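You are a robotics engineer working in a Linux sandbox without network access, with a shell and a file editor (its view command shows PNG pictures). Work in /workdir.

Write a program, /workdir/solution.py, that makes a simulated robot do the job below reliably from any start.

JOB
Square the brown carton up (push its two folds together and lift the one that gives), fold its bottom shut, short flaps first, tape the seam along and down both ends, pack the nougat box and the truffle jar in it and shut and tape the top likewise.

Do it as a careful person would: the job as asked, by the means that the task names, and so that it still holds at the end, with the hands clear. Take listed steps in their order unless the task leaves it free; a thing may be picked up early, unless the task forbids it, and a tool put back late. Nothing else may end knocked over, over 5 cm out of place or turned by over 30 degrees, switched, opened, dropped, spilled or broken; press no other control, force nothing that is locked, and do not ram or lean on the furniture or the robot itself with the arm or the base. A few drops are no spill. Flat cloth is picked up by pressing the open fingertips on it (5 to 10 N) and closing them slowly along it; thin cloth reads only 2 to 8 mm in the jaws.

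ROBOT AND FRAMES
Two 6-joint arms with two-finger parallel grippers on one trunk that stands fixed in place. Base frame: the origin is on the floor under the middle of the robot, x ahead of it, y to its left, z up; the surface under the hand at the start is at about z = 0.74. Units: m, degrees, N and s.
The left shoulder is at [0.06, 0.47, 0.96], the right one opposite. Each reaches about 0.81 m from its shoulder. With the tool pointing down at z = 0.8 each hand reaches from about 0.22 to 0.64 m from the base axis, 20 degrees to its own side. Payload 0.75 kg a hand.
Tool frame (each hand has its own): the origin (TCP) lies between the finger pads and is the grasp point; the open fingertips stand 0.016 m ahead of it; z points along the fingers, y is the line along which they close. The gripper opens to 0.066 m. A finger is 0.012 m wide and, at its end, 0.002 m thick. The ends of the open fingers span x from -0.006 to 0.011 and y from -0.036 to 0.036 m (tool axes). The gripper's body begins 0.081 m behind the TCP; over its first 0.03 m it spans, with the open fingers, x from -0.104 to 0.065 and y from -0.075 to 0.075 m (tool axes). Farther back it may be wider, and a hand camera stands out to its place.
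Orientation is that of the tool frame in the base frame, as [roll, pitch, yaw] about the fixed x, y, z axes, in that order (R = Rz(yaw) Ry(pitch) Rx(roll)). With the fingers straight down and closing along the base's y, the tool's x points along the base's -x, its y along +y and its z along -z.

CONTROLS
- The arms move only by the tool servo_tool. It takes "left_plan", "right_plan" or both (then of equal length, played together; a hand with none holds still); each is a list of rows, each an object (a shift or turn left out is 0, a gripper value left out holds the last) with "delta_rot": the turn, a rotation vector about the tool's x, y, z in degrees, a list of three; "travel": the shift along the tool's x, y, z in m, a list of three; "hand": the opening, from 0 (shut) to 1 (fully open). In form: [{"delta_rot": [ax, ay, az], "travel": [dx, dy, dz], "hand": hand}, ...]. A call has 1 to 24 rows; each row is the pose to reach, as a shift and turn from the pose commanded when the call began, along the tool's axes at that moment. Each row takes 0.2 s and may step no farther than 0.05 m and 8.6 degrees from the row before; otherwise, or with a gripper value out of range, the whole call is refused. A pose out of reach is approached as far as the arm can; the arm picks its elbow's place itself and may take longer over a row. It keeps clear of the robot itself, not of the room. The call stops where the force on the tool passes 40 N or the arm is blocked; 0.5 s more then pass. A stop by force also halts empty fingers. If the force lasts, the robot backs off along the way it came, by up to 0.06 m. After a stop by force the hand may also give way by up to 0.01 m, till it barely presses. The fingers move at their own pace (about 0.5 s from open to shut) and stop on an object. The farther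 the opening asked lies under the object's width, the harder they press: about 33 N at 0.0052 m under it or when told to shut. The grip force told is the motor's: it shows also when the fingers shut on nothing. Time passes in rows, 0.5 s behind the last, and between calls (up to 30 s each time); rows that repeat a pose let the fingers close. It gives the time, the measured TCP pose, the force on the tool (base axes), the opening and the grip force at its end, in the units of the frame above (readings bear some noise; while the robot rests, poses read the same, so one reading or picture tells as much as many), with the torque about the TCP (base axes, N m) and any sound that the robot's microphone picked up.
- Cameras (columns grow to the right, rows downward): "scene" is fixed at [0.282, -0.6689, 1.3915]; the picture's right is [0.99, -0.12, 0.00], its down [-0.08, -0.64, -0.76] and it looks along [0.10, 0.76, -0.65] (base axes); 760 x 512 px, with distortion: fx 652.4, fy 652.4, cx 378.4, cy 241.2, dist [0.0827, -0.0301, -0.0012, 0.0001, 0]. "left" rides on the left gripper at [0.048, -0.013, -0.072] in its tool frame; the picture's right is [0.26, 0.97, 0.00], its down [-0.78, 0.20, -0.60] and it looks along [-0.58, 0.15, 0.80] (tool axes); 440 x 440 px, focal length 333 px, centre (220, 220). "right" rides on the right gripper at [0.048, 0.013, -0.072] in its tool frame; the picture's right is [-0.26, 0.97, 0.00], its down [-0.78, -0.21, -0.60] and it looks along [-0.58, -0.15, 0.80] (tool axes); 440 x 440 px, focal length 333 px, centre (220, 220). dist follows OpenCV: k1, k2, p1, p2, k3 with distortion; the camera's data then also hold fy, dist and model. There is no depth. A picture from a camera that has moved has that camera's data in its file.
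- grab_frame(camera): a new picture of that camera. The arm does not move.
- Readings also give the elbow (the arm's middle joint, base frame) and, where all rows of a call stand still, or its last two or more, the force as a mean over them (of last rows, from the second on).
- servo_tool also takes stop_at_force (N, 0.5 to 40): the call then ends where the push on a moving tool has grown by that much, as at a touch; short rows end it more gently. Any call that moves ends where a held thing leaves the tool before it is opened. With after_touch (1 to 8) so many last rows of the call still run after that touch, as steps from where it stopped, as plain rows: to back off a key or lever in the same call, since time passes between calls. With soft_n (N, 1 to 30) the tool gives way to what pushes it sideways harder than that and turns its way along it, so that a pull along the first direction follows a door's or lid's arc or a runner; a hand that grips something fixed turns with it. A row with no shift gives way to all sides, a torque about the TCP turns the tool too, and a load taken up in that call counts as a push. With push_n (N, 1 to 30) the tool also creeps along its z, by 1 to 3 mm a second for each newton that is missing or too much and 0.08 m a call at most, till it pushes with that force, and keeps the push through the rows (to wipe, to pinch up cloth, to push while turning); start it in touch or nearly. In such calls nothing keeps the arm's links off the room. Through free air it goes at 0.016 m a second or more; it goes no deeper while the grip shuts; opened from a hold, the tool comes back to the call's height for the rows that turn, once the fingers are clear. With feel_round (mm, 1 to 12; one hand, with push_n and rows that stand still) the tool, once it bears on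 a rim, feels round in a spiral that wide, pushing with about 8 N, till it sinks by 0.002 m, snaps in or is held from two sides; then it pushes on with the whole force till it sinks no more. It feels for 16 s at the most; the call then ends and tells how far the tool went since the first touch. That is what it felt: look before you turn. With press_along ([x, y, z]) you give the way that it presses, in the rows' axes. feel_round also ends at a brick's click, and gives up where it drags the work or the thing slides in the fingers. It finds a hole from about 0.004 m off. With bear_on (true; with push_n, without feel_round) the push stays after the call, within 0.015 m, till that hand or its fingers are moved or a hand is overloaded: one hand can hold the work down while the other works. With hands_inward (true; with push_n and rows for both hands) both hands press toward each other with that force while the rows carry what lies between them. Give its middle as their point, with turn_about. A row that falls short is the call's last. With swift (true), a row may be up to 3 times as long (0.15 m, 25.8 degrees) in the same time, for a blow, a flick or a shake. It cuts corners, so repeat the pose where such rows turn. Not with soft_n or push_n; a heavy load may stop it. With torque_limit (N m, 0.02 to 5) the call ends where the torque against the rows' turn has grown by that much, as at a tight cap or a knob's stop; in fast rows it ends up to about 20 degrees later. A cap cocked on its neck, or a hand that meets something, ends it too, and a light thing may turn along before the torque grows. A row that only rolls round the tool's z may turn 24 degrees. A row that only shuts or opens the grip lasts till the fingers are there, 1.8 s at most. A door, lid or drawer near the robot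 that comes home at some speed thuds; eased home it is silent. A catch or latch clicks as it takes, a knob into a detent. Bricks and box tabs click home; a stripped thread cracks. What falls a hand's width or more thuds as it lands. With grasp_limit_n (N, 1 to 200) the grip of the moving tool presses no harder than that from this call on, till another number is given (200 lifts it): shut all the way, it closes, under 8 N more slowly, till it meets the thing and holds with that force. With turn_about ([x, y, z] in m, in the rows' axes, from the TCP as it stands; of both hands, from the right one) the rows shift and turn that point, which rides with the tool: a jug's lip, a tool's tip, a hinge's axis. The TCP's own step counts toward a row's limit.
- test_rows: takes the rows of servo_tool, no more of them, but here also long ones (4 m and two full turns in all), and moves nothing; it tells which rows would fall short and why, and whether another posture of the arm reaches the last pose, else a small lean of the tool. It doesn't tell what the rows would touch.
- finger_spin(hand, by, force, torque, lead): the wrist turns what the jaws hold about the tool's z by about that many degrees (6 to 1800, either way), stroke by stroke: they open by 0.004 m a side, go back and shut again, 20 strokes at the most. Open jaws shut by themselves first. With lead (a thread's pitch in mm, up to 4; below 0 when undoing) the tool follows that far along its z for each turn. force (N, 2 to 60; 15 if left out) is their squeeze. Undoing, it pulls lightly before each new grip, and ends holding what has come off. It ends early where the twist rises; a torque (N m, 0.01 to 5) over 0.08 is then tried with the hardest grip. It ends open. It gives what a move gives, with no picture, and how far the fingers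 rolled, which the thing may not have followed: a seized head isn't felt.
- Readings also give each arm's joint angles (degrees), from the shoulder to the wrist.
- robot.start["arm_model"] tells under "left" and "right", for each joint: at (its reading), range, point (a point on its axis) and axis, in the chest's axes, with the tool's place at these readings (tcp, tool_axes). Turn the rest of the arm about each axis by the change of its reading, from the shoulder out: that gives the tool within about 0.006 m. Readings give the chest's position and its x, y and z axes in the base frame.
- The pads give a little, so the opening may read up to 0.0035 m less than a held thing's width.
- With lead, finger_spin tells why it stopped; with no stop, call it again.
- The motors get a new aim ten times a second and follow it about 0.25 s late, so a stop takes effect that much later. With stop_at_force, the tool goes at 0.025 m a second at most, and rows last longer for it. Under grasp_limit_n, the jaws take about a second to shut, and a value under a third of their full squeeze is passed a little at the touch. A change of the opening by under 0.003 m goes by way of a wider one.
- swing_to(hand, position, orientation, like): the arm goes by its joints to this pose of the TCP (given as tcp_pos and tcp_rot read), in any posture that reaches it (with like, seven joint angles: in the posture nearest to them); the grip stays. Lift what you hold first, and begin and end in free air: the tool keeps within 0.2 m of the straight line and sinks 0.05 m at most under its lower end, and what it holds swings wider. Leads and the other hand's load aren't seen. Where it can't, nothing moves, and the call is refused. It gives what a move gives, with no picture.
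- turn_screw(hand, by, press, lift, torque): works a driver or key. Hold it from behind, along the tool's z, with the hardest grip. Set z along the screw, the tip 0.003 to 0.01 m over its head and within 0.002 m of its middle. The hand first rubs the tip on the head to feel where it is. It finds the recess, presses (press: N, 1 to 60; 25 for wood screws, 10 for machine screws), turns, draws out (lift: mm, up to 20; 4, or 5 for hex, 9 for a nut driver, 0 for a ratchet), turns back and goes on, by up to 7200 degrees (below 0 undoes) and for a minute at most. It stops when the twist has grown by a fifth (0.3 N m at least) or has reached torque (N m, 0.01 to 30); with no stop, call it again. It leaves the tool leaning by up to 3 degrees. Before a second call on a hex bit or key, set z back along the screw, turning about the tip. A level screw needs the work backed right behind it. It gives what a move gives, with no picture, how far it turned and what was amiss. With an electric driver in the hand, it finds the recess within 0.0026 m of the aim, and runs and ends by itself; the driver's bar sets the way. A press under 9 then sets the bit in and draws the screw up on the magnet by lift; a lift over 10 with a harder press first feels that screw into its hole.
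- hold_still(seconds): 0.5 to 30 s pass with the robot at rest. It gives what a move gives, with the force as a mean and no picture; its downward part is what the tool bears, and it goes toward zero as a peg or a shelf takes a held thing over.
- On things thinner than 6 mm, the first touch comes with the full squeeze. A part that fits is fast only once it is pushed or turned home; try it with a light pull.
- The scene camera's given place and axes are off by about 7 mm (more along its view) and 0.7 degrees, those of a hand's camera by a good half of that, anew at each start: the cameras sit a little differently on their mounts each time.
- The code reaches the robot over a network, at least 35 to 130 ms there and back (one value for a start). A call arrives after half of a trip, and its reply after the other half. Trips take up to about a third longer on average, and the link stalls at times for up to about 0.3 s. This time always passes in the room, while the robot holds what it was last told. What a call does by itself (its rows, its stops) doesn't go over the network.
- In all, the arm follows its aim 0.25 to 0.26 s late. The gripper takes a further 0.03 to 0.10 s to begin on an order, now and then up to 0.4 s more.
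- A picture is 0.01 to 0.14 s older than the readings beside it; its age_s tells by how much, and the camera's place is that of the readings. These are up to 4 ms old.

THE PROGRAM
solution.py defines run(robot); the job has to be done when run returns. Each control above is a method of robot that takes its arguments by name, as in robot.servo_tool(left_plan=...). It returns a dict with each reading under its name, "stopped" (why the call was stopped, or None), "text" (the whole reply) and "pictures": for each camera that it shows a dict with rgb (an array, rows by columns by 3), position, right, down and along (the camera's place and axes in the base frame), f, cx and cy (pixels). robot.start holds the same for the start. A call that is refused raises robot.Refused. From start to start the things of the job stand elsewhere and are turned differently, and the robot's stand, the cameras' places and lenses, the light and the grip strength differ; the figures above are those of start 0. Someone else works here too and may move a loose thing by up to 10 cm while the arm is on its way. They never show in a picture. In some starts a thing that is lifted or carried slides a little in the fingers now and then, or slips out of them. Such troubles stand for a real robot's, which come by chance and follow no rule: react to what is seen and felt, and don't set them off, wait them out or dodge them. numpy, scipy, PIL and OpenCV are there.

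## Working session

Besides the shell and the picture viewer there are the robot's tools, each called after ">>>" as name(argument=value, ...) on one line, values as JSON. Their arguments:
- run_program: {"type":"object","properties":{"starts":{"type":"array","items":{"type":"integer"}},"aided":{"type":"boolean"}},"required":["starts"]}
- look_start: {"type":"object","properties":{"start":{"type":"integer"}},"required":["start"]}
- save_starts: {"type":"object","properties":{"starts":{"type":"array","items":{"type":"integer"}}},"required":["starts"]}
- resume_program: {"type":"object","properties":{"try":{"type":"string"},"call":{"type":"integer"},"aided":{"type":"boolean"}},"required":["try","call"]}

Start 0 reads:
t: 0.0
left_tcp_pos: [0.3634, 0.2059, 0.9976]
left_tcp_rot: [179.5, -0.8, 179.9]
left_contact_force: [0.3, -0.3, 0.2]
left_wrist_torque: [-0.01, 0.0, 0.01]
left_finger_gap: 0.0661
left_gripper_force: 0.1
left_joint angles: [41.0, 9.7, 0.0, 89.5, 0.1, 81.7, 40.8]
left_elbow: [0.143, 0.3981, 1.2458]
right_tcp_pos: [0.344, -0.0751, 0.9864]
right_tcp_rot: [-179.2, -0.6, -179.7]
right_contact_force: [0.2, -0.4, 0.6]
right_wrist_torque: [0.06, -0.01, 0.0]
right_finger_gap: 0.0661
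right_gripper_force: 0.1
right_joint angles: [54.3, 27.2, 0.0, 65.3, 0.1, 88.4, 54.0]
right_elbow: [0.1712, -0.3161, 1.2001]
chest position: [0.0002, 0.0, 0.9601]
chest axes: [[1.0, 0.0, 0.0], [0.0, 1.0, 0.0], [0.0, 0.0, 1.0]]
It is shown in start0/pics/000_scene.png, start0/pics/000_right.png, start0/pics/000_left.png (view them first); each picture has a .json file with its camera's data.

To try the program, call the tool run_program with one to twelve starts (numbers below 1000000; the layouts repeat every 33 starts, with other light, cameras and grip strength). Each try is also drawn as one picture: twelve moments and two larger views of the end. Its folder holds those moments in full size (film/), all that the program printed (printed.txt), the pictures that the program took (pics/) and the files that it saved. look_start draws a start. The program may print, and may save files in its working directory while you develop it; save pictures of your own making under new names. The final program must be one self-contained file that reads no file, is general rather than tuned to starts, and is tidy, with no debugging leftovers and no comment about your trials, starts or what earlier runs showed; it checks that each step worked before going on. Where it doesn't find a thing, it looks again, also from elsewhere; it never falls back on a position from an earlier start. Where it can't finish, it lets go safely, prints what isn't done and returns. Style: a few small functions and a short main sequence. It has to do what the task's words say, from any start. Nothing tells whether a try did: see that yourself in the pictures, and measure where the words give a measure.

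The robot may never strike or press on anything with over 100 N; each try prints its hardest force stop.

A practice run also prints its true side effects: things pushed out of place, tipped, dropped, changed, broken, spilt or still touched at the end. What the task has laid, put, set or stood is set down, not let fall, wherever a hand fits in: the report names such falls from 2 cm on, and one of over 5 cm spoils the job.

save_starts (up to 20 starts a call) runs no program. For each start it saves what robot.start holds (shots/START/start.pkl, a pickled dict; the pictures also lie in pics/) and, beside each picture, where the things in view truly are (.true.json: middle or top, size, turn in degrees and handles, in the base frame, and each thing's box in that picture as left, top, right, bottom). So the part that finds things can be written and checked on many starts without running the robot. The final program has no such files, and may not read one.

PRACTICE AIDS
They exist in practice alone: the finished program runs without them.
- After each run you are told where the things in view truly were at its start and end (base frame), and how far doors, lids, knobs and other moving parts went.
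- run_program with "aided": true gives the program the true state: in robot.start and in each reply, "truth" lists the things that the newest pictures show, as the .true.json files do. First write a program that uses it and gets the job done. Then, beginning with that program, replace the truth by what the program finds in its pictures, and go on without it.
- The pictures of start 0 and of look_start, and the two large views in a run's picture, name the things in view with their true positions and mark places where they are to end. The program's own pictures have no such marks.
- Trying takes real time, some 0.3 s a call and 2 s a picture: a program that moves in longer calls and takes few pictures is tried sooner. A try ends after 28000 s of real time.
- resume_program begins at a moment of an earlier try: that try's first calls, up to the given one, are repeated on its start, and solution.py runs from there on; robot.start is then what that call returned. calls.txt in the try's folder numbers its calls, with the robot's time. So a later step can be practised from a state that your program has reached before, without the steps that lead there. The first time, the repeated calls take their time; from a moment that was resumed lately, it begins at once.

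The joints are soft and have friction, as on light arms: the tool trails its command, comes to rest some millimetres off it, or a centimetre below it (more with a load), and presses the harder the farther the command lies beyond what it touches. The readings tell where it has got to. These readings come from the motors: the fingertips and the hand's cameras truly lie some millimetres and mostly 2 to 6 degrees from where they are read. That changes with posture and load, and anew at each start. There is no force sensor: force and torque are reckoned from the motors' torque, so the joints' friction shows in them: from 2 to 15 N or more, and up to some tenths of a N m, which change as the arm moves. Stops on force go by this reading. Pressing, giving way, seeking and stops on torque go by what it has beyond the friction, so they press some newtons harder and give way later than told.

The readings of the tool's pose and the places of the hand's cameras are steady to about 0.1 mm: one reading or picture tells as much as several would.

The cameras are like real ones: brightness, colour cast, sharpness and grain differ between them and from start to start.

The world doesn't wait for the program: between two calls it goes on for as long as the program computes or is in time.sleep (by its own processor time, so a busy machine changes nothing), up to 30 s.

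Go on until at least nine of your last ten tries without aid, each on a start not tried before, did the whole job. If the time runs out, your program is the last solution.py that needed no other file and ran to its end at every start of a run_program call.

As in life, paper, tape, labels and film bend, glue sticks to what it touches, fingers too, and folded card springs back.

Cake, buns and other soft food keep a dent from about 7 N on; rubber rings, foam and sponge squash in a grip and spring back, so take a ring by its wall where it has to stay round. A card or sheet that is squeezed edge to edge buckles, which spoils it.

```bash
cd /workdir; ls -laR . | head -50; cat start0/pics/*.json; nproc; free -g; python3 -V; pip list 2>/dev/null | head -50
```

```text
.:
total 16
drwxr-xr-x  4 agent agent 4096 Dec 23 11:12 .
drwxr-xr-x 22 root  root  4096 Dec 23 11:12 ..
drwxr-xr-x  2 agent agent 4096 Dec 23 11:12 pics
drwxr-xr-x  3 agent agent 4096 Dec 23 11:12 start0

./pics:
total 8
drwxr-xr-x 2 agent agent 4096 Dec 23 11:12 .
drwxr-xr-x 4 agent agent 4096 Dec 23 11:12 ..

./start0:
total 12
drwxr-xr-x 3 agent agent 4096 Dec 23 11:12 .
drwxr-xr-x 4 agent agent 4096 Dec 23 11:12 ..
drwxr-xr-x 2 agent agent 4096 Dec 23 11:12 pics

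./start0/pics:
total 1012
drwxr-xr-x 2 agent agent   4096 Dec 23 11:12 .
drwxr-xr-x 3 agent agent   4096 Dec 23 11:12 ..
-rw-r--r-- 1 agent agent    196 Jan  1  1970 000_left.json
-rw-r--r-- 1 agent agent 252743 Jan  1  1970 000_left.png
-rw-r--r-- 1 agent agent    200 Jan  1  1970 000_right.json
-rw-r--r-- 1 agent agent 277693 Jan  1  1970 000_right.png
-rw-r--r-- 1 agent agent    275 Jan  1  1970 000_scene.json
-rw-r--r-- 1 agent agent 482112 Jan  1  1970 000_scene.png
{"position": [0.3158, 0.194, 1.0708], "right": [-0.2535, 0.9672, 0.0109], "down": [0.7844, 0.199, 0.5875], "along": [0.5661, 0.1575, -0.8092], "f": 332.7, "cx": 220.0, "cy": 220.0, "age_s": 0.047}{"position": [0.2968, -0.0622, 1.0593], "right": [0.2514, 0.9677, -0.0172], "down": [0.7828, -0.1928, 0.5917], "along": [0.5692, -0.1623, -0.806], "f": 332.7, "cx": 220.0, "cy": 220.0, "age_s": 0.037}{"position": [0.282, -0.6689, 1.3915], "right": [0.9922, -0.1249, 0.0], "down": [-0.0807, -0.641, -0.7633], "along": [0.0953, 0.7573, -0.646], "f": 652.4, "cx": 378.4, "cy": 241.2, "fy": 652.4, "dist": [0.0827, -0.0301, -0.0012, 0.0001, 0], "model": "radial", "age_s": 0.084}2
               total        used        free      shared  buff/cache   available
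Mem:               3           0           3           0           0           3
Swap:              0           0           0
Python 3.13.15
```

View /workdir/start0/pics/000_scene.png

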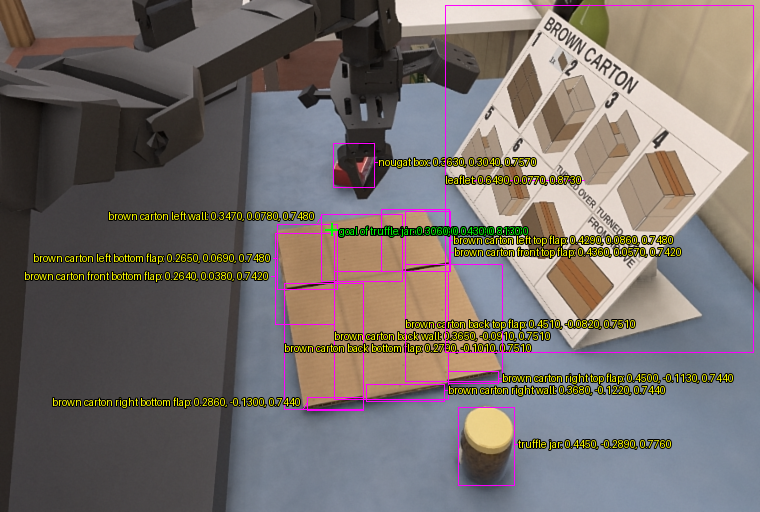

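View /workdir/start0/pics/000_left.png

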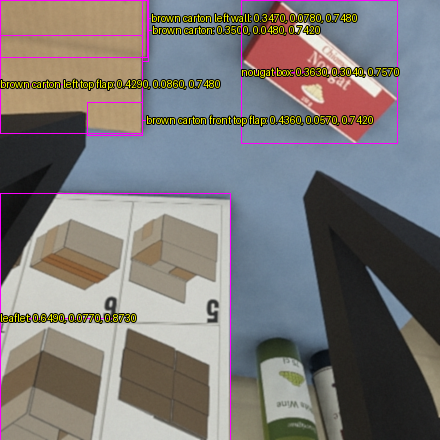

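View /workdir/start0/pics/000_right.png

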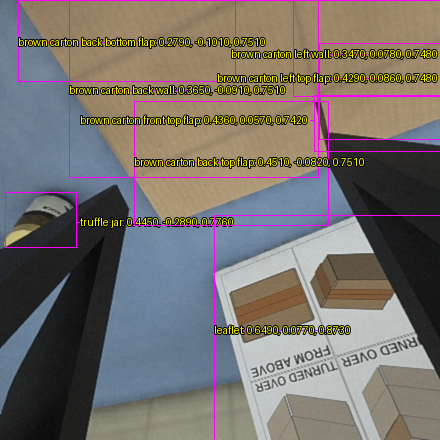

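>>> save_starts(starts=[0,1,2,3,4,5,6,7,8,9,10,11])

```text
shots/0: start.pkl, pics/000_scene.true.json, pics/000_right.true.json, pics/000_left.true.json
shots/1: start.pkl, pics/000_scene.true.json, pics/000_right.true.json, pics/000_left.true.json
shots/2: start.pkl, pics/000_scene.true.json, pics/000_right.true.json, pics/000_left.true.json
shots/3: start.pkl, pics/000_scene.true.json, pics/000_right.true.json, pics/000_left.true.json
shots/4: start.pkl, pics/000_scene.true.json, pics/000_right.true.json, pics/000_left.true.json
shots/5: start.pkl, pics/000_scene.true.json, pics/000_right.true.json, pics/000_left.true.json
shots/6: start.pkl, pics/000_scene.true.json, pics/000_right.true.json, pics/000_left.true.json
shots/7: start.pkl, pics/000_scene.true.json, pics/000_right.true.json, pics/000_left.true.json
shots/8: start.pkl, pics/000_scene.true.json, pics/000_right.true.json, pics/000_left.true.json
shots/9: start.pkl, pics/000_scene.true.json, pics/000_right.true.json, pics/000_left.true.json
shots/10: start.pkl, pics/000_scene.true.json, pics/000_right.true.json, pics/000_left.true.json
shots/11: start.pkl, pics/000_scene.true.json, pics/000_right.true.json, pics/000_left.true.json
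```

```bash
cd /workdir; ls shots/0 shots/0/pics; cat shots/0/pics/000_scene.true.json; echo; python3 -c "
import pickle
d=pickle.load(open('shots/0/start.pkl','rb'))
for k,v in d.items():
    if k=='pictures':
        for c,p in v.items(): print(c,{a:(b.shape if a=='rgb' else b) for a,b in p.items()})
    else: print(k,':',v)
"; python3 -c "import numpy,scipy,cv2,PIL;print(numpy.__version__,scipy.__version__,cv2.__version__)"; python3 -c "import matplotlib"; python3 -c "import mujoco"; python3 -c "import torch"; which gcc g++ cc
```

```text
shots/0:
pics
start.pkl

shots/0/pics:
000_left.json
000_left.png
000_left.true.json
000_right.json
000_right.png
000_right.true.json
000_scene.json
000_scene.png
000_scene.true.json
{"time_s": 0.0, "things": [{"name": "brown carton", "centre": [0.35, 0.048, 0.742], "size": [0.2, 0.101, 0.004], "yaw": -84.0, "tilt": 0, "foot_top_z": [0.74, 0.743]}, {"name": "nougat box", "centre": [0.363, 0.304, 0.757], "size": [0.13, 0.05, 0.034], "yaw": 71.0, "tilt": 0, "foot_top_z": [0.74, 0.774], "box": [333, 143, 374, 187]}, {"name": "brown carton inside", "top": [0.306, 0.043, 0.813], "size": [0.188, 0.128], "yaw": -84.0}, {"name": "truffle jar", "centre": [0.445, -0.289, 0.776], "size": [0.052, 0.052, 0.072], "yaw": -171.0, "tilt": 0, "foot_top_z": [0.74, 0.812], "box": [458, 407, 514, 485]}, {"name": "brown carton back wall", "centre": [0.365, -0.091, 0.751], "moves": "turns", "axis": [-0.99, -0.11, 0.0], "pivot": [0.376, -0.191, 0.749], "now": 178.0, "shut_open": [90.0, 0.0], "box": [334, 271, 448, 399]}, {"name": "brown carton back bottom flap", "centre": [0.279, -0.101, 0.751], "handles": [[0.255, -0.136, 0.751]], "moves": "turns", "axis": [0.11, -0.99, 0.0], "pivot": [0.315, -0.097, 0.751], "now": 0.0, "shut_open": [90.0, 0.0], "box": [284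, 283, 363, 409]}, {"name": "brown carton right wall", "centre": [0.368, -0.122, 0.744], "moves": "turns", "axis": [-0.99, -0.11, 0.0], "pivot": [0.361, -0.052, 0.743], "now": 2.0, "shut_open": [90.0, 0.0], "box": [366, 384, 444, 401]}, {"name": "brown carton right bottom flap", "centre": [0.286, -0.13, 0.744], "handles": [[0.257, -0.111, 0.743]], "moves": "turns", "axis": [-0.11, 0.99, -0.03], "pivot": [0.322, -0.126, 0.744], "now": -0.0, "shut_open": [90.0, 0.0], "box": [307, 397, 363, 410]}, {"name": "brown carton back top flap", "centre": [0.451, -0.082, 0.751], "handles": [[0.478, -0.079, 0.751]], "moves": "turns", "axis": [-0.11, 0.99, 0.0], "pivot": [0.415, -0.086, 0.751], "now": 0.0, "shut_open": [90.0, 0.0], "box": [405, 264, 502, 381]}, {"name": "brown carton right top flap", "centre": [0.45, -0.113, 0.744], "handles": [[0.477, -0.11, 0.744]], "moves": "turns", "axis": [0.11, -0.99, 0.03], "pivot": [0.415, -0.116, 0.744], "now": -0.0, "shut_open": [90.0, 0.0], "box": [448, 371, 498, 383]}, {"name": "brown carton front bottom flap", "centre": [0.264, 0.038, 0.742], "handles": [[0.234, 0.068, 0.742]], "moves": "turns", "axis": [-0.11, 0.99, 0.0], "pivot": [0.3, 0.042, 0.742], "now": 0.0, "shut_open": [90.0, 0.0], "box": [275, 233, 334, 324]}, {"name": "brown carton left wall", "centre": [0.347, 0.078, 0.748], "moves": "turns", "axis": [-0.99, -0.11, 0.0], "pivot": [0.354, 0.008, 0.749], "now": 2.0, "shut_open": [90.0, 0.0], "box": [321, 214, 402, 281]}, {"name": "brown carton left top flap", "centre": [0.429, 0.086, 0.748], "handles": [[0.456, 0.089, 0.748]], "moves": "turns", "axis": [-0.11, 0.99, -0.03], "pivot": [0.393, 0.083, 0.748], "now": 0.0, "shut_open": [90.0, 0.0], "box": [381, 209, 449, 271]}, {"name": "brown carton left bottom flap", "centre": [0.265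, 0.069, 0.748], "handles": [[0.24, 0.044, 0.749]], "moves": "turns", "axis": [0.11, -0.99, 0.03], "pivot": [0.3, 0.073, 0.748], "now": 0.0, "shut_open": [90.0, 0.0], "box": [277, 224, 337, 289]}, {"name": "brown carton front top flap", "centre": [0.436, 0.057, 0.742], "handles": [[0.463, 0.06, 0.742]], "moves": "turns", "axis": [0.11, -0.99, 0.0], "pivot": [0.4, 0.053, 0.742], "now": 0.0, "shut_open": [90.0, 0.0], "box": [405, 211, 450, 271]}, {"name": "leaflet", "centre": [0.649, 0.077, 0.873], "size": [0.42, 0.193, 0.265], "yaw": -79.0, "tilt": 0, "foot_top_z": [0.74, 1.005], "box": [445, 5, 753, 352]}]}
stopped : None
text : t: 0.0
left_tcp_pos: [0.3634, 0.2059, 0.9976]
left_tcp_rot: [179.5, -0.8, 179.9]
left_contact_force: [0.3, -0.3, 0.2]
left_wrist_torque: [-0.01, 0.0, 0.01]
left_finger_gap: 0.0661
left_gripper_force: 0.1
left_joint angles: [41.0, 9.7, 0.0, 89.5, 0.1, 81.7, 40.8]
left_elbow: [0.143, 0.3981, 1.2458]
right_tcp_pos: [0.344, -0.0751, 0.9864]
right_tcp_rot: [-179.2, -0.6, -179.7]
right_contact_force: [0.2, -0.4, 0.6]
right_wrist_torque: [0.06, -0.01, 0.0]
right_finger_gap: 0.0661
right_gripper_force: 0.1
right_joint angles: [54.3, 27.2, 0.0, 65.3, 0.1, 88.4, 54.0]
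right_elbow: [0.1712, -0.3161, 1.2001]
chest position: [0.0002, 0.0, 0.9601]
chest axes: [[1.0, 0.0, 0.0], [0.0, 1.0, 0.0], [0.0, 0.0, 1.0]]
t : 0.0
left_tcp_pos : [0.3634, 0.2059, 0.9976]
left_tcp_rot : [179.5, -0.8, 179.9]
left_contact_force : [0.3, -0.3, 0.2]
left_wrist_torque : [-0.01, 0.0, 0.01]
left_finger_gap : 0.0661
left_gripper_force : 0.1
left_joint angles : [41.0, 9.7, 0.0, 89.5, 0.1, 81.7, 40.8]
left_elbow : [0.143, 0.3981, 1.2458]
right_tcp_pos : [0.344, -0.0751, 0.9864]
right_tcp_rot : [-179.2, -0.6, -179.7]
right_contact_force : [0.2, -0.4, 0.6]
right_wrist_torque : [0.06, -0.01, 0.0]
right_finger_gap : 0.0661
right_gripper_force : 0.1
right_joint angles : [54.3, 27.2, 0.0, 65.3, 0.1, 88.4, 54.0]
right_elbow : [0.1712, -0.3161, 1.2001]
chest position : [0.0002, 0.0, 0.9601]
chest axes : [[1.0, 0.0, 0.0], [0.0, 1.0, 0.0], [0.0, 0.0, 1.0]]
scene {'position': array([ 0.282 , -0.6689,  1.3915]), 'right': array([ 0.9922, -0.1249,  0.    ]), 'down': array([-0.0807, -0.641 , -0.7633]), 'along': array([ 0.0953,  0.7573, -0.646 ]), 'f': 652.4, 'cx': 378.4, 'cy': 241.2, 'fy': 652.4, 'dist': array([ 0.0827, -0.0301, -0.0012,  0.0001,  0.    ]), 'model': 'radial', 'age_s': 0.084, 'rgb': (512, 760, 3)}
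right {'position': array([ 0.2968, -0.0622,  1.0593]), 'right': array([ 0.2514,  0.9677, -0.0172]), 'down': array([ 0.7828, -0.1928,  0.5917]), 'along': array([ 0.5692, -0.1623, -0.806 ]), 'f': 332.7, 'cx': 220.0, 'cy': 220.0, 'age_s': 0.037, 'rgb': (440, 440, 3)}
left {'position': array([0.3158, 0.194 , 1.0708]), 'right': array([-0.2535,  0.9672,  0.0109]), 'down': array([0.7844, 0.199 , 0.5875]), 'along': array([ 0.5661,  0.1575, -0.8092]), 'f': 332.7, 'cx': 220.0, 'cy': 220.0, 'age_s': 0.047, 'rgb': (440, 440, 3)}
arm_model : {'left': {'at': [40.99, 9.74, 0.0, 89.53, 0.14, 81.71, 40.78], 'range': [[-175.0, 175.0], [-104.0, 70.0], [0.0, 0.0], [2.0, 178.0], [-175.0, 175.0], [-105.0, 126.0], [-175.0, 175.0]], 'point': [[0.06, 0.47, -0.048], [0.06, 0.47, 0.0], [0.06, 0.47, 0.0], [0.1426, 0.3982, 0.2856], [0.2916, 0.2687, 0.2534], [0.3661, 0.204, 0.2372], [0.3646, 0.205, 0.1325]], 'axis': [[0.0, 0.0, -1.0], [0.6559, 0.7548, 0.0], [0.0, 0.0, 0.0], [0.6559, 0.7548, 0.0], [-0.745, 0.6473, 0.1612], [0.6556, 0.7551, -0.0025], [0.0146, -0.0094, 0.9998]], 'slides': [False, False, False, False, False, False, False], 'tcp': [0.3633, 0.2059, 0.0375], 'tool_axes': [[-0.9999, 0.0023, 0.0138], [0.0025, 1.0, 0.0094], [-0.0138, 0.0094, -0.9999]]}, 'right': {'at': [54.27, 27.22, 0.0, 65.33, 0.05, 88.44, 53.95], 'range': [[-175.0, 175.0], [-104.0, 70.0], [0.0, 0.0], [2.0, 178.0], [-175.0, 175.0], [-105.0, 126.0], [-175.0, 175.0]], 'point': [[0.06, -0.47, -0.0481], [0.06, -0.47, 0.0], [0.06, -0.47, 0.0], [0.1711, -0.3156, 0.2395], [0.2877, -0.1534, 0.2306], [0.3461, -0.0723, 0.2261], [0.3449, -0.0737, 0.1214]], 'axis': [[0.0, 0.0, 1.0], [-0.8118, 0.5839, 0.0], [0.0, 0.0, 0.0], [-0.8118, 0.5839, 0.0], [0.5833, 0.811, -0.0446], [-0.8118, 0.584, 0.0009], [-0.0109, -0.0136, -0.9998]], 'slides':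 [False, False, False, False, False, False, False], 'tcp': [0.344, -0.075, 0.0264], 'tool_axes': [[-0.9999, -0.0047, 0.0102], [-0.0048, 0.9999, -0.0136], [-0.0101, -0.0136, -0.9999]]}}
2.3.5 1.16.1 4.12.0Traceback (most recent call last):
  File "<string>", line 1, in <module>
    import matplotlib
ModuleNotFoundError: No module named 'matplotlib'
Traceback (most recent call last):
  File "<string>", line 1, in <module>
    import torch
ModuleNotFoundError: No module named 'torch'
which: no gcc in (/usr/local/sbin:/usr/local/bin:/usr/sbin:/usr/bin:/sbin:/bin)
which: no g++ in (/usr/local/sbin:/usr/local/bin:/usr/sbin:/usr/bin:/sbin:/bin)
which: no cc in (/usr/local/sbin:/usr/local/bin:/usr/sbin:/usr/bin:/sbin:/bin)
```

```bash
cd /workdir; mkdir -p tools view; cat > tools/mont.py <<'E'
import sys,cv2,numpy as np
def mont(files,out,cols=3,scale=1.0,crop=None,label=True):
    ims=[]
    for f in files:
        im=cv2.imread(f) if isinstance(f,str) else f
        if crop: im=im[crop[1]:crop[3],crop[0]:crop[2]]
        im=cv2.resize(im,None,fx=scale,fy=scale,interpolation=cv2.INTER_AREA if scale<1 else cv2.INTER_CUBIC)
        if label and isinstance(f,str): cv2.putText(im,f[-34:],(3,12),0,0.4,(0,255,255),1)
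        ims.append(im)
    h=max(i.shape[0] for i in ims);w=max(i.shape[1] for i in ims)
    rows=(len(ims)+cols-1)//cols
    M=np.zeros((h*rows,w*cols,3),np.uint8)
    for k,i in enumerate(ims): M[k//cols*h:k//cols*h+i.shape[0],k%cols*w:k%cols*w+i.shape[1]]=i
    cv2.imwrite(out,M)
if __name__=='__main__':
    out,cols,scale=sys.argv[1],int(sys.argv[2]),float(sys.argv[3])
    fs=sys.argv[4:];crop=None
    if fs[0].startswith('c='): crop=[int(x) for x in fs[0][2:].split(',')];fs=fs[1:]
    mont(fs,out,cols,scale,crop)
E
python3 tools/mont.py view/a.jpg 3 0.7 shots/{0,1,2,3,4,5,6,7,8,9,10,11}/pics/000_scene.png
```

```text
(no output)
```

View /workdir/view/a.jpg

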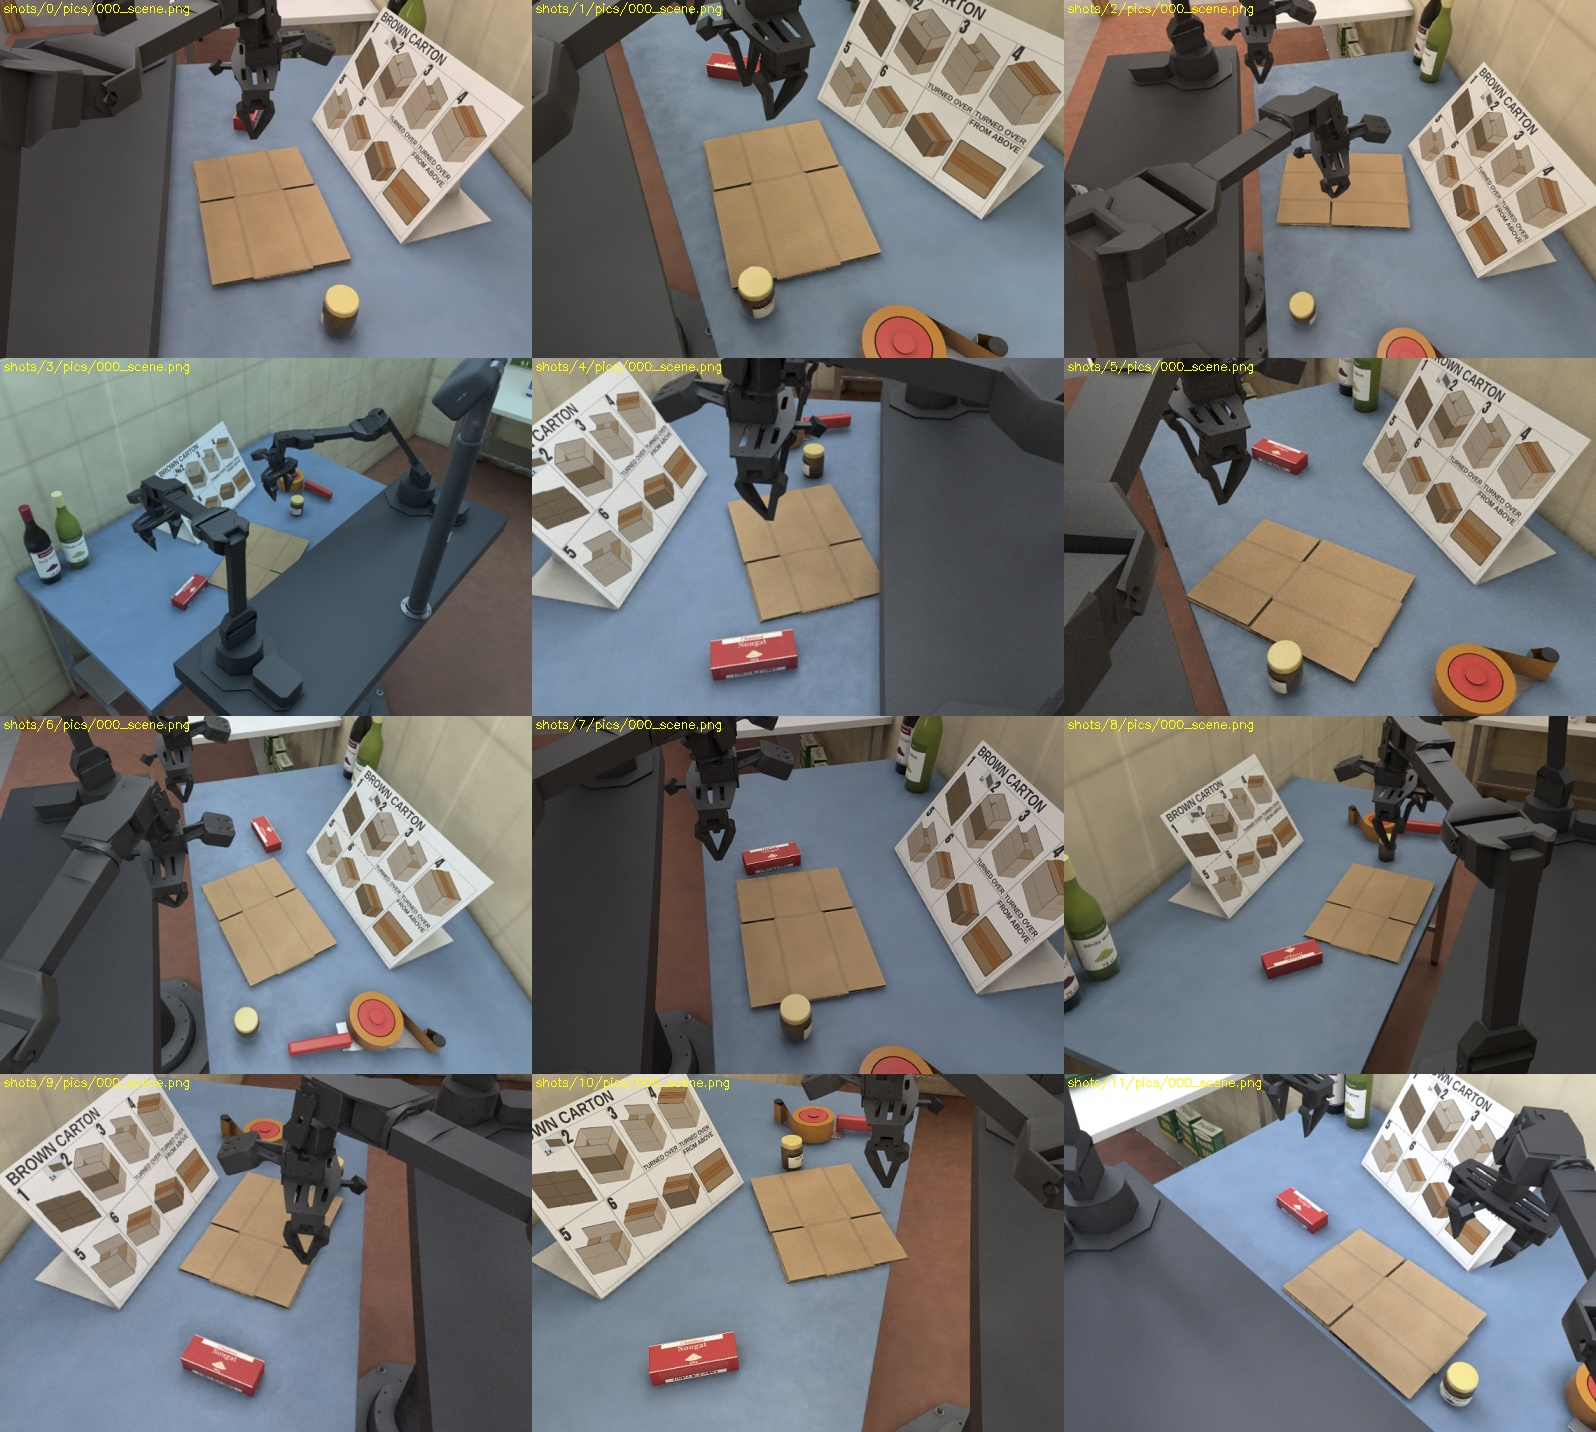

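>>> save_starts(starts=[12,13,14,15,16,17,18,19,20,21,22,23,24,25,26,27,28,29,30,31])

```text
shots/12: start.pkl, pics/000_scene.true.json, pics/000_right.true.json, pics/000_left.true.json
shots/13: start.pkl, pics/000_scene.true.json, pics/000_right.true.json, pics/000_left.true.json
shots/14: start.pkl, pics/000_scene.true.json, pics/000_right.true.json, pics/000_left.true.json
shots/15: start.pkl, pics/000_scene.true.json, pics/000_right.true.json, pics/000_left.true.json
shots/16: start.pkl, pics/000_scene.true.json, pics/000_right.true.json, pics/000_left.true.json
shots/17: start.pkl, pics/000_scene.true.json, pics/000_right.true.json, pics/000_left.true.json
shots/18: start.pkl, pics/000_scene.true.json, pics/000_right.true.json, pics/000_left.true.json
shots/19: start.pkl, pics/000_scene.true.json, pics/000_right.true.json, pics/000_left.true.json
shots/20: start.pkl, pics/000_scene.true.json, pics/000_right.true.json, pics/000_left.true.json
shots/21: start.pkl, pics/000_scene.true.json, pics/000_right.true.json, pics/000_left.true.json
shots/22: start.pkl, pics/000_scene.true.json, pics/000_right.true.json, pics/000_left.true.json
shots/23: start.pkl, pics/000_scene.true.json, pics/000_right.true.json, pics/000_left.true.json
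shots/24: start.pkl, pics/000_scene.true.json, pics/000_right.true.json, pics/000_left.true.json
shots/25: start.pkl, pics/000_scene.true.json, pics/000_right.true.json, pics/000_left.true.json
shots/26: start.pkl, pics/000_scene.true.json, pics/000_right.true.json, pics/000_left.true.json
shots/27: start.pkl, pics/000_scene.true.json, pics/000_right.true.json, pics/000_left.true.json
shots/28: start.pkl, pics/000_scene.true.json, pics/000_right.true.json, pics/000_left.true.json
shots/29: start.pkl, pics/000_scene.true.json, pics/000_right.true.json, pics/000_left.true.json
shots/30: start.pkl, pics/000_scene.true.json, pics/000_right.true.json, pics/000_left.true.json
shots/31: start.pkl, pics/000_scene.true.json, pics/000_right.true.json, pics/000_left.true.json
```

```bash
cd /workdir; python3 - <<'E'
import json,cv2
for s in (6,2):
  for t in json.load(open(f'shots/{s}/pics/000_scene.true.json'))['things']:
    if s==6 and 'flap' in t['name']: continue
    t.pop('box',0);print(t)
  print()
import sys; sys.path.insert(0,'tools')
from mont import mont
a=cv2.imread('shots/6/pics/000_scene.png')[380:500,400:650]
b=cv2.imread('shots/5/pics/000_scene.png')[392:512,500:750]
c=cv2.imread('shots/10/pics/000_scene.png')[10:130,280:530]
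d=cv2.imread('shots/8/pics/000_scene.png')[100:220,350:600]
mont([a,b,c,d],'view/a.jpg',2,3)
im=cv2.imread('shots/0/pics/000_scene.png')
import numpy as np
H=cv2.getPerspectiveTransform(np.float32([[548,10],[748,152],[575,345],[446,170]]),np.float32([[0,0],[1200,0],[1200,850],[0,850]]))
cv2.imwrite('view/b.jpg',cv2.warpPerspective(im,H,(1200,850),flags=cv2.INTER_CUBIC))
E
```

```text
{'name': 'nougat box', 'centre': [0.515, 0.321, 0.757], 'size': [0.13, 0.05, 0.034], 'yaw': 102.0, 'tilt': 0, 'foot_top_z': [0.74, 0.774]}
{'name': 'brown carton inside', 'top': [0.389, 0.092, 0.813], 'size': [0.188, 0.128], 'yaw': -75.0}
{'name': 'truffle jar', 'centre': [0.356, -0.245, 0.776], 'size': [0.052, 0.052, 0.072], 'yaw': 146.0, 'tilt': 0, 'foot_top_z': [0.74, 0.812]}
{'name': 'brown carton left wall', 'centre': [0.424, 0.133, 0.748], 'moves': 'turns', 'axis': [-0.96, -0.27, 0.0], 'pivot': [0.443, 0.066, 0.749], 'now': 2.0, 'shut_open': [90.0, 0.0]}
{'name': 'brown carton back wall', 'centre': [0.47, -0.031, 0.751], 'moves': 'turns', 'axis': [-0.96, -0.27, 0.0], 'pivot': [0.496, -0.127, 0.749], 'now': 178.0, 'shut_open': [90.0, 0.0]}
{'name': 'brown carton right wall', 'centre': [0.478, -0.06, 0.744], 'moves': 'turns', 'axis': [-0.96, -0.27, 0.0], 'pivot': [0.459, 0.008, 0.743], 'now': 2.0, 'shut_open': [90.0, 0.0]}

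{'name': 'brown carton', 'centre': [0.373, 0.005, 0.742], 'size': [0.2, 0.101, 0.004], 'yaw': -12.0, 'tilt': 0, 'foot_top_z': [0.74, 0.743]}
{'name': 'nougat box', 'centre': [0.422, 0.269, 0.757], 'size': [0.13, 0.05, 0.034], 'yaw': 134.0, 'tilt': 0, 'foot_top_z': [0.74, 0.774]}
{'name': 'brown carton inside', 'top': [0.364, -0.039, 0.813], 'size': [0.188, 0.128], 'yaw': -12.0}
{'name': 'truffle jar', 'centre': [0.295, -0.324, 0.776], 'size': [0.052, 0.052, 0.072], 'yaw': 114.0, 'tilt': 0, 'foot_top_z': [0.74, 0.812]}
{'name': 'brown carton front bottom flap', 'centre': [0.355, -0.08, 0.742], 'handles': [[0.318, -0.099, 0.742]], 'moves': 'turns', 'axis': [-0.98, 0.21, 0.0], 'pivot': [0.363, -0.045, 0.742], 'now': 0.0, 'shut_open': [90.0, 0.0]}
{'name': 'brown carton left bottom flap', 'centre': [0.326, -0.069, 0.748], 'handles': [[0.342, -0.101, 0.749]], 'moves': 'turns', 'axis': [0.98, -0.21, 0.03], 'pivot': [0.334, -0.034, 0.748], 'now': 0.0, 'shut_open': [90.0, 0.0]}
{'name': 'brown carton back bottom flap', 'centre': [0.492, -0.109, 0.751], 'handles': [[0.517, -0.143, 0.751]], 'moves': 'turns', 'axis': [0.98, -0.21, 0.0], 'pivot': [0.499, -0.074, 0.751], 'now': 0.0, 'shut_open': [90.0, 0.0]}
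{'name': 'brown carton left wall', 'centre': [0.344, 0.011, 0.748], 'moves': 'turns', 'axis': [-0.21, -0.98, 0.0], 'pivot': [0.412, -0.004, 0.749], 'now': 2.0, 'shut_open': [90.0, 0.0]}
{'name': 'brown carton back wall', 'centre': [0.51, -0.025, 0.751], 'moves': 'turns', 'axis': [-0.21, -0.98, 0.0], 'pivot': [0.608, -0.046, 0.749], 'now': 178.0, 'shut_open': [90.0, 0.0]}
{'name': 'brown carton left top flap', 'centre': [0.361, 0.092, 0.748], 'handles': [[0.367, 0.118, 0.748]], 'moves': 'turns', 'axis': [-0.98, 0.21, -0.03], 'pivot': [0.354, 0.057, 0.748], 'now': 0.0, 'shut_open': [90.0, 0.0]}
{'name': 'brown carton front top flap', 'centre': [0.392, 0.089, 0.742], 'handles': [[0.398, 0.116, 0.742]], 'moves': 'turns', 'axis': [0.98, -0.21, 0.0], 'pivot': [0.384, 0.054, 0.742], 'now': 0.0, 'shut_open': [90.0, 0.0]}
{'name': 'brown carton back top flap', 'centre': [0.528, 0.059, 0.751], 'handles': [[0.534, 0.086, 0.751]], 'moves': 'turns', 'axis': [-0.98, 0.21, 0.0], 'pivot': [0.521, 0.025, 0.751], 'now': 0.0, 'shut_open': [90.0, 0.0]}
{'name': 'red tape gun', 'centre': [0.438, -0.462, 0.769], 'size': [0.307, 0.125, 0.058], 'yaw': 6.0, 'tilt': 0, 'foot_top_z': [0.74, 0.798], 'handles': [[0.346, -0.489, 0.769]]}
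{'name': 'leaflet', 'centre': [0.772, -0.094, 0.873], 'size': [0.42, 0.193, 0.265], 'yaw': -87.0, 'tilt': 0, 'foot_top_z': [0.74, 1.005]}
```

View /workdir/view/a.jpg

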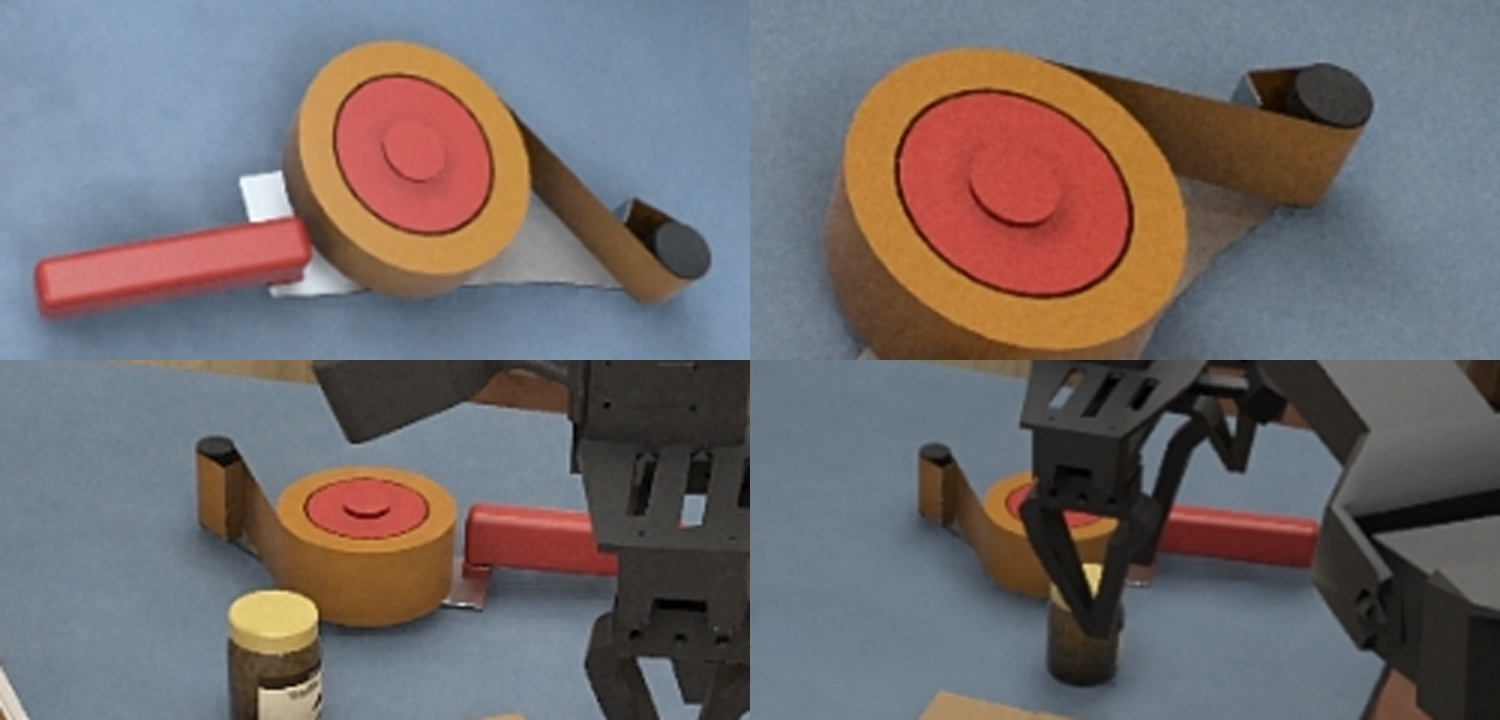

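View /workdir/view/b.jpg

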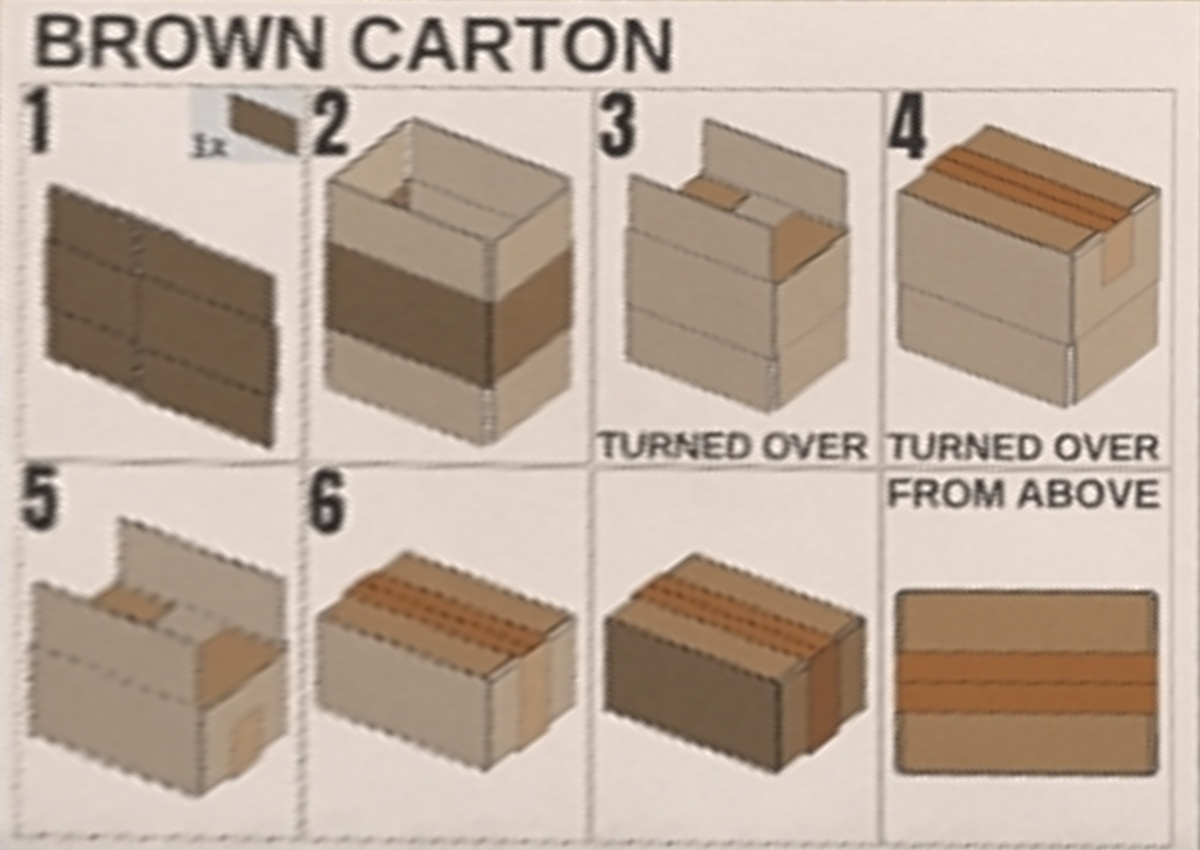

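>>> save_starts(starts=[32,33,34,35])

```text
shots/32: start.pkl, pics/000_scene.true.json, pics/000_right.true.json, pics/000_left.true.json
shots/33: start.pkl, pics/000_scene.true.json, pics/000_right.true.json, pics/000_left.true.json
shots/34: start.pkl, pics/000_scene.true.json, pics/000_right.true.json, pics/000_left.true.json
shots/35: start.pkl, pics/000_scene.true.json, pics/000_right.true.json, pics/000_left.true.json
```

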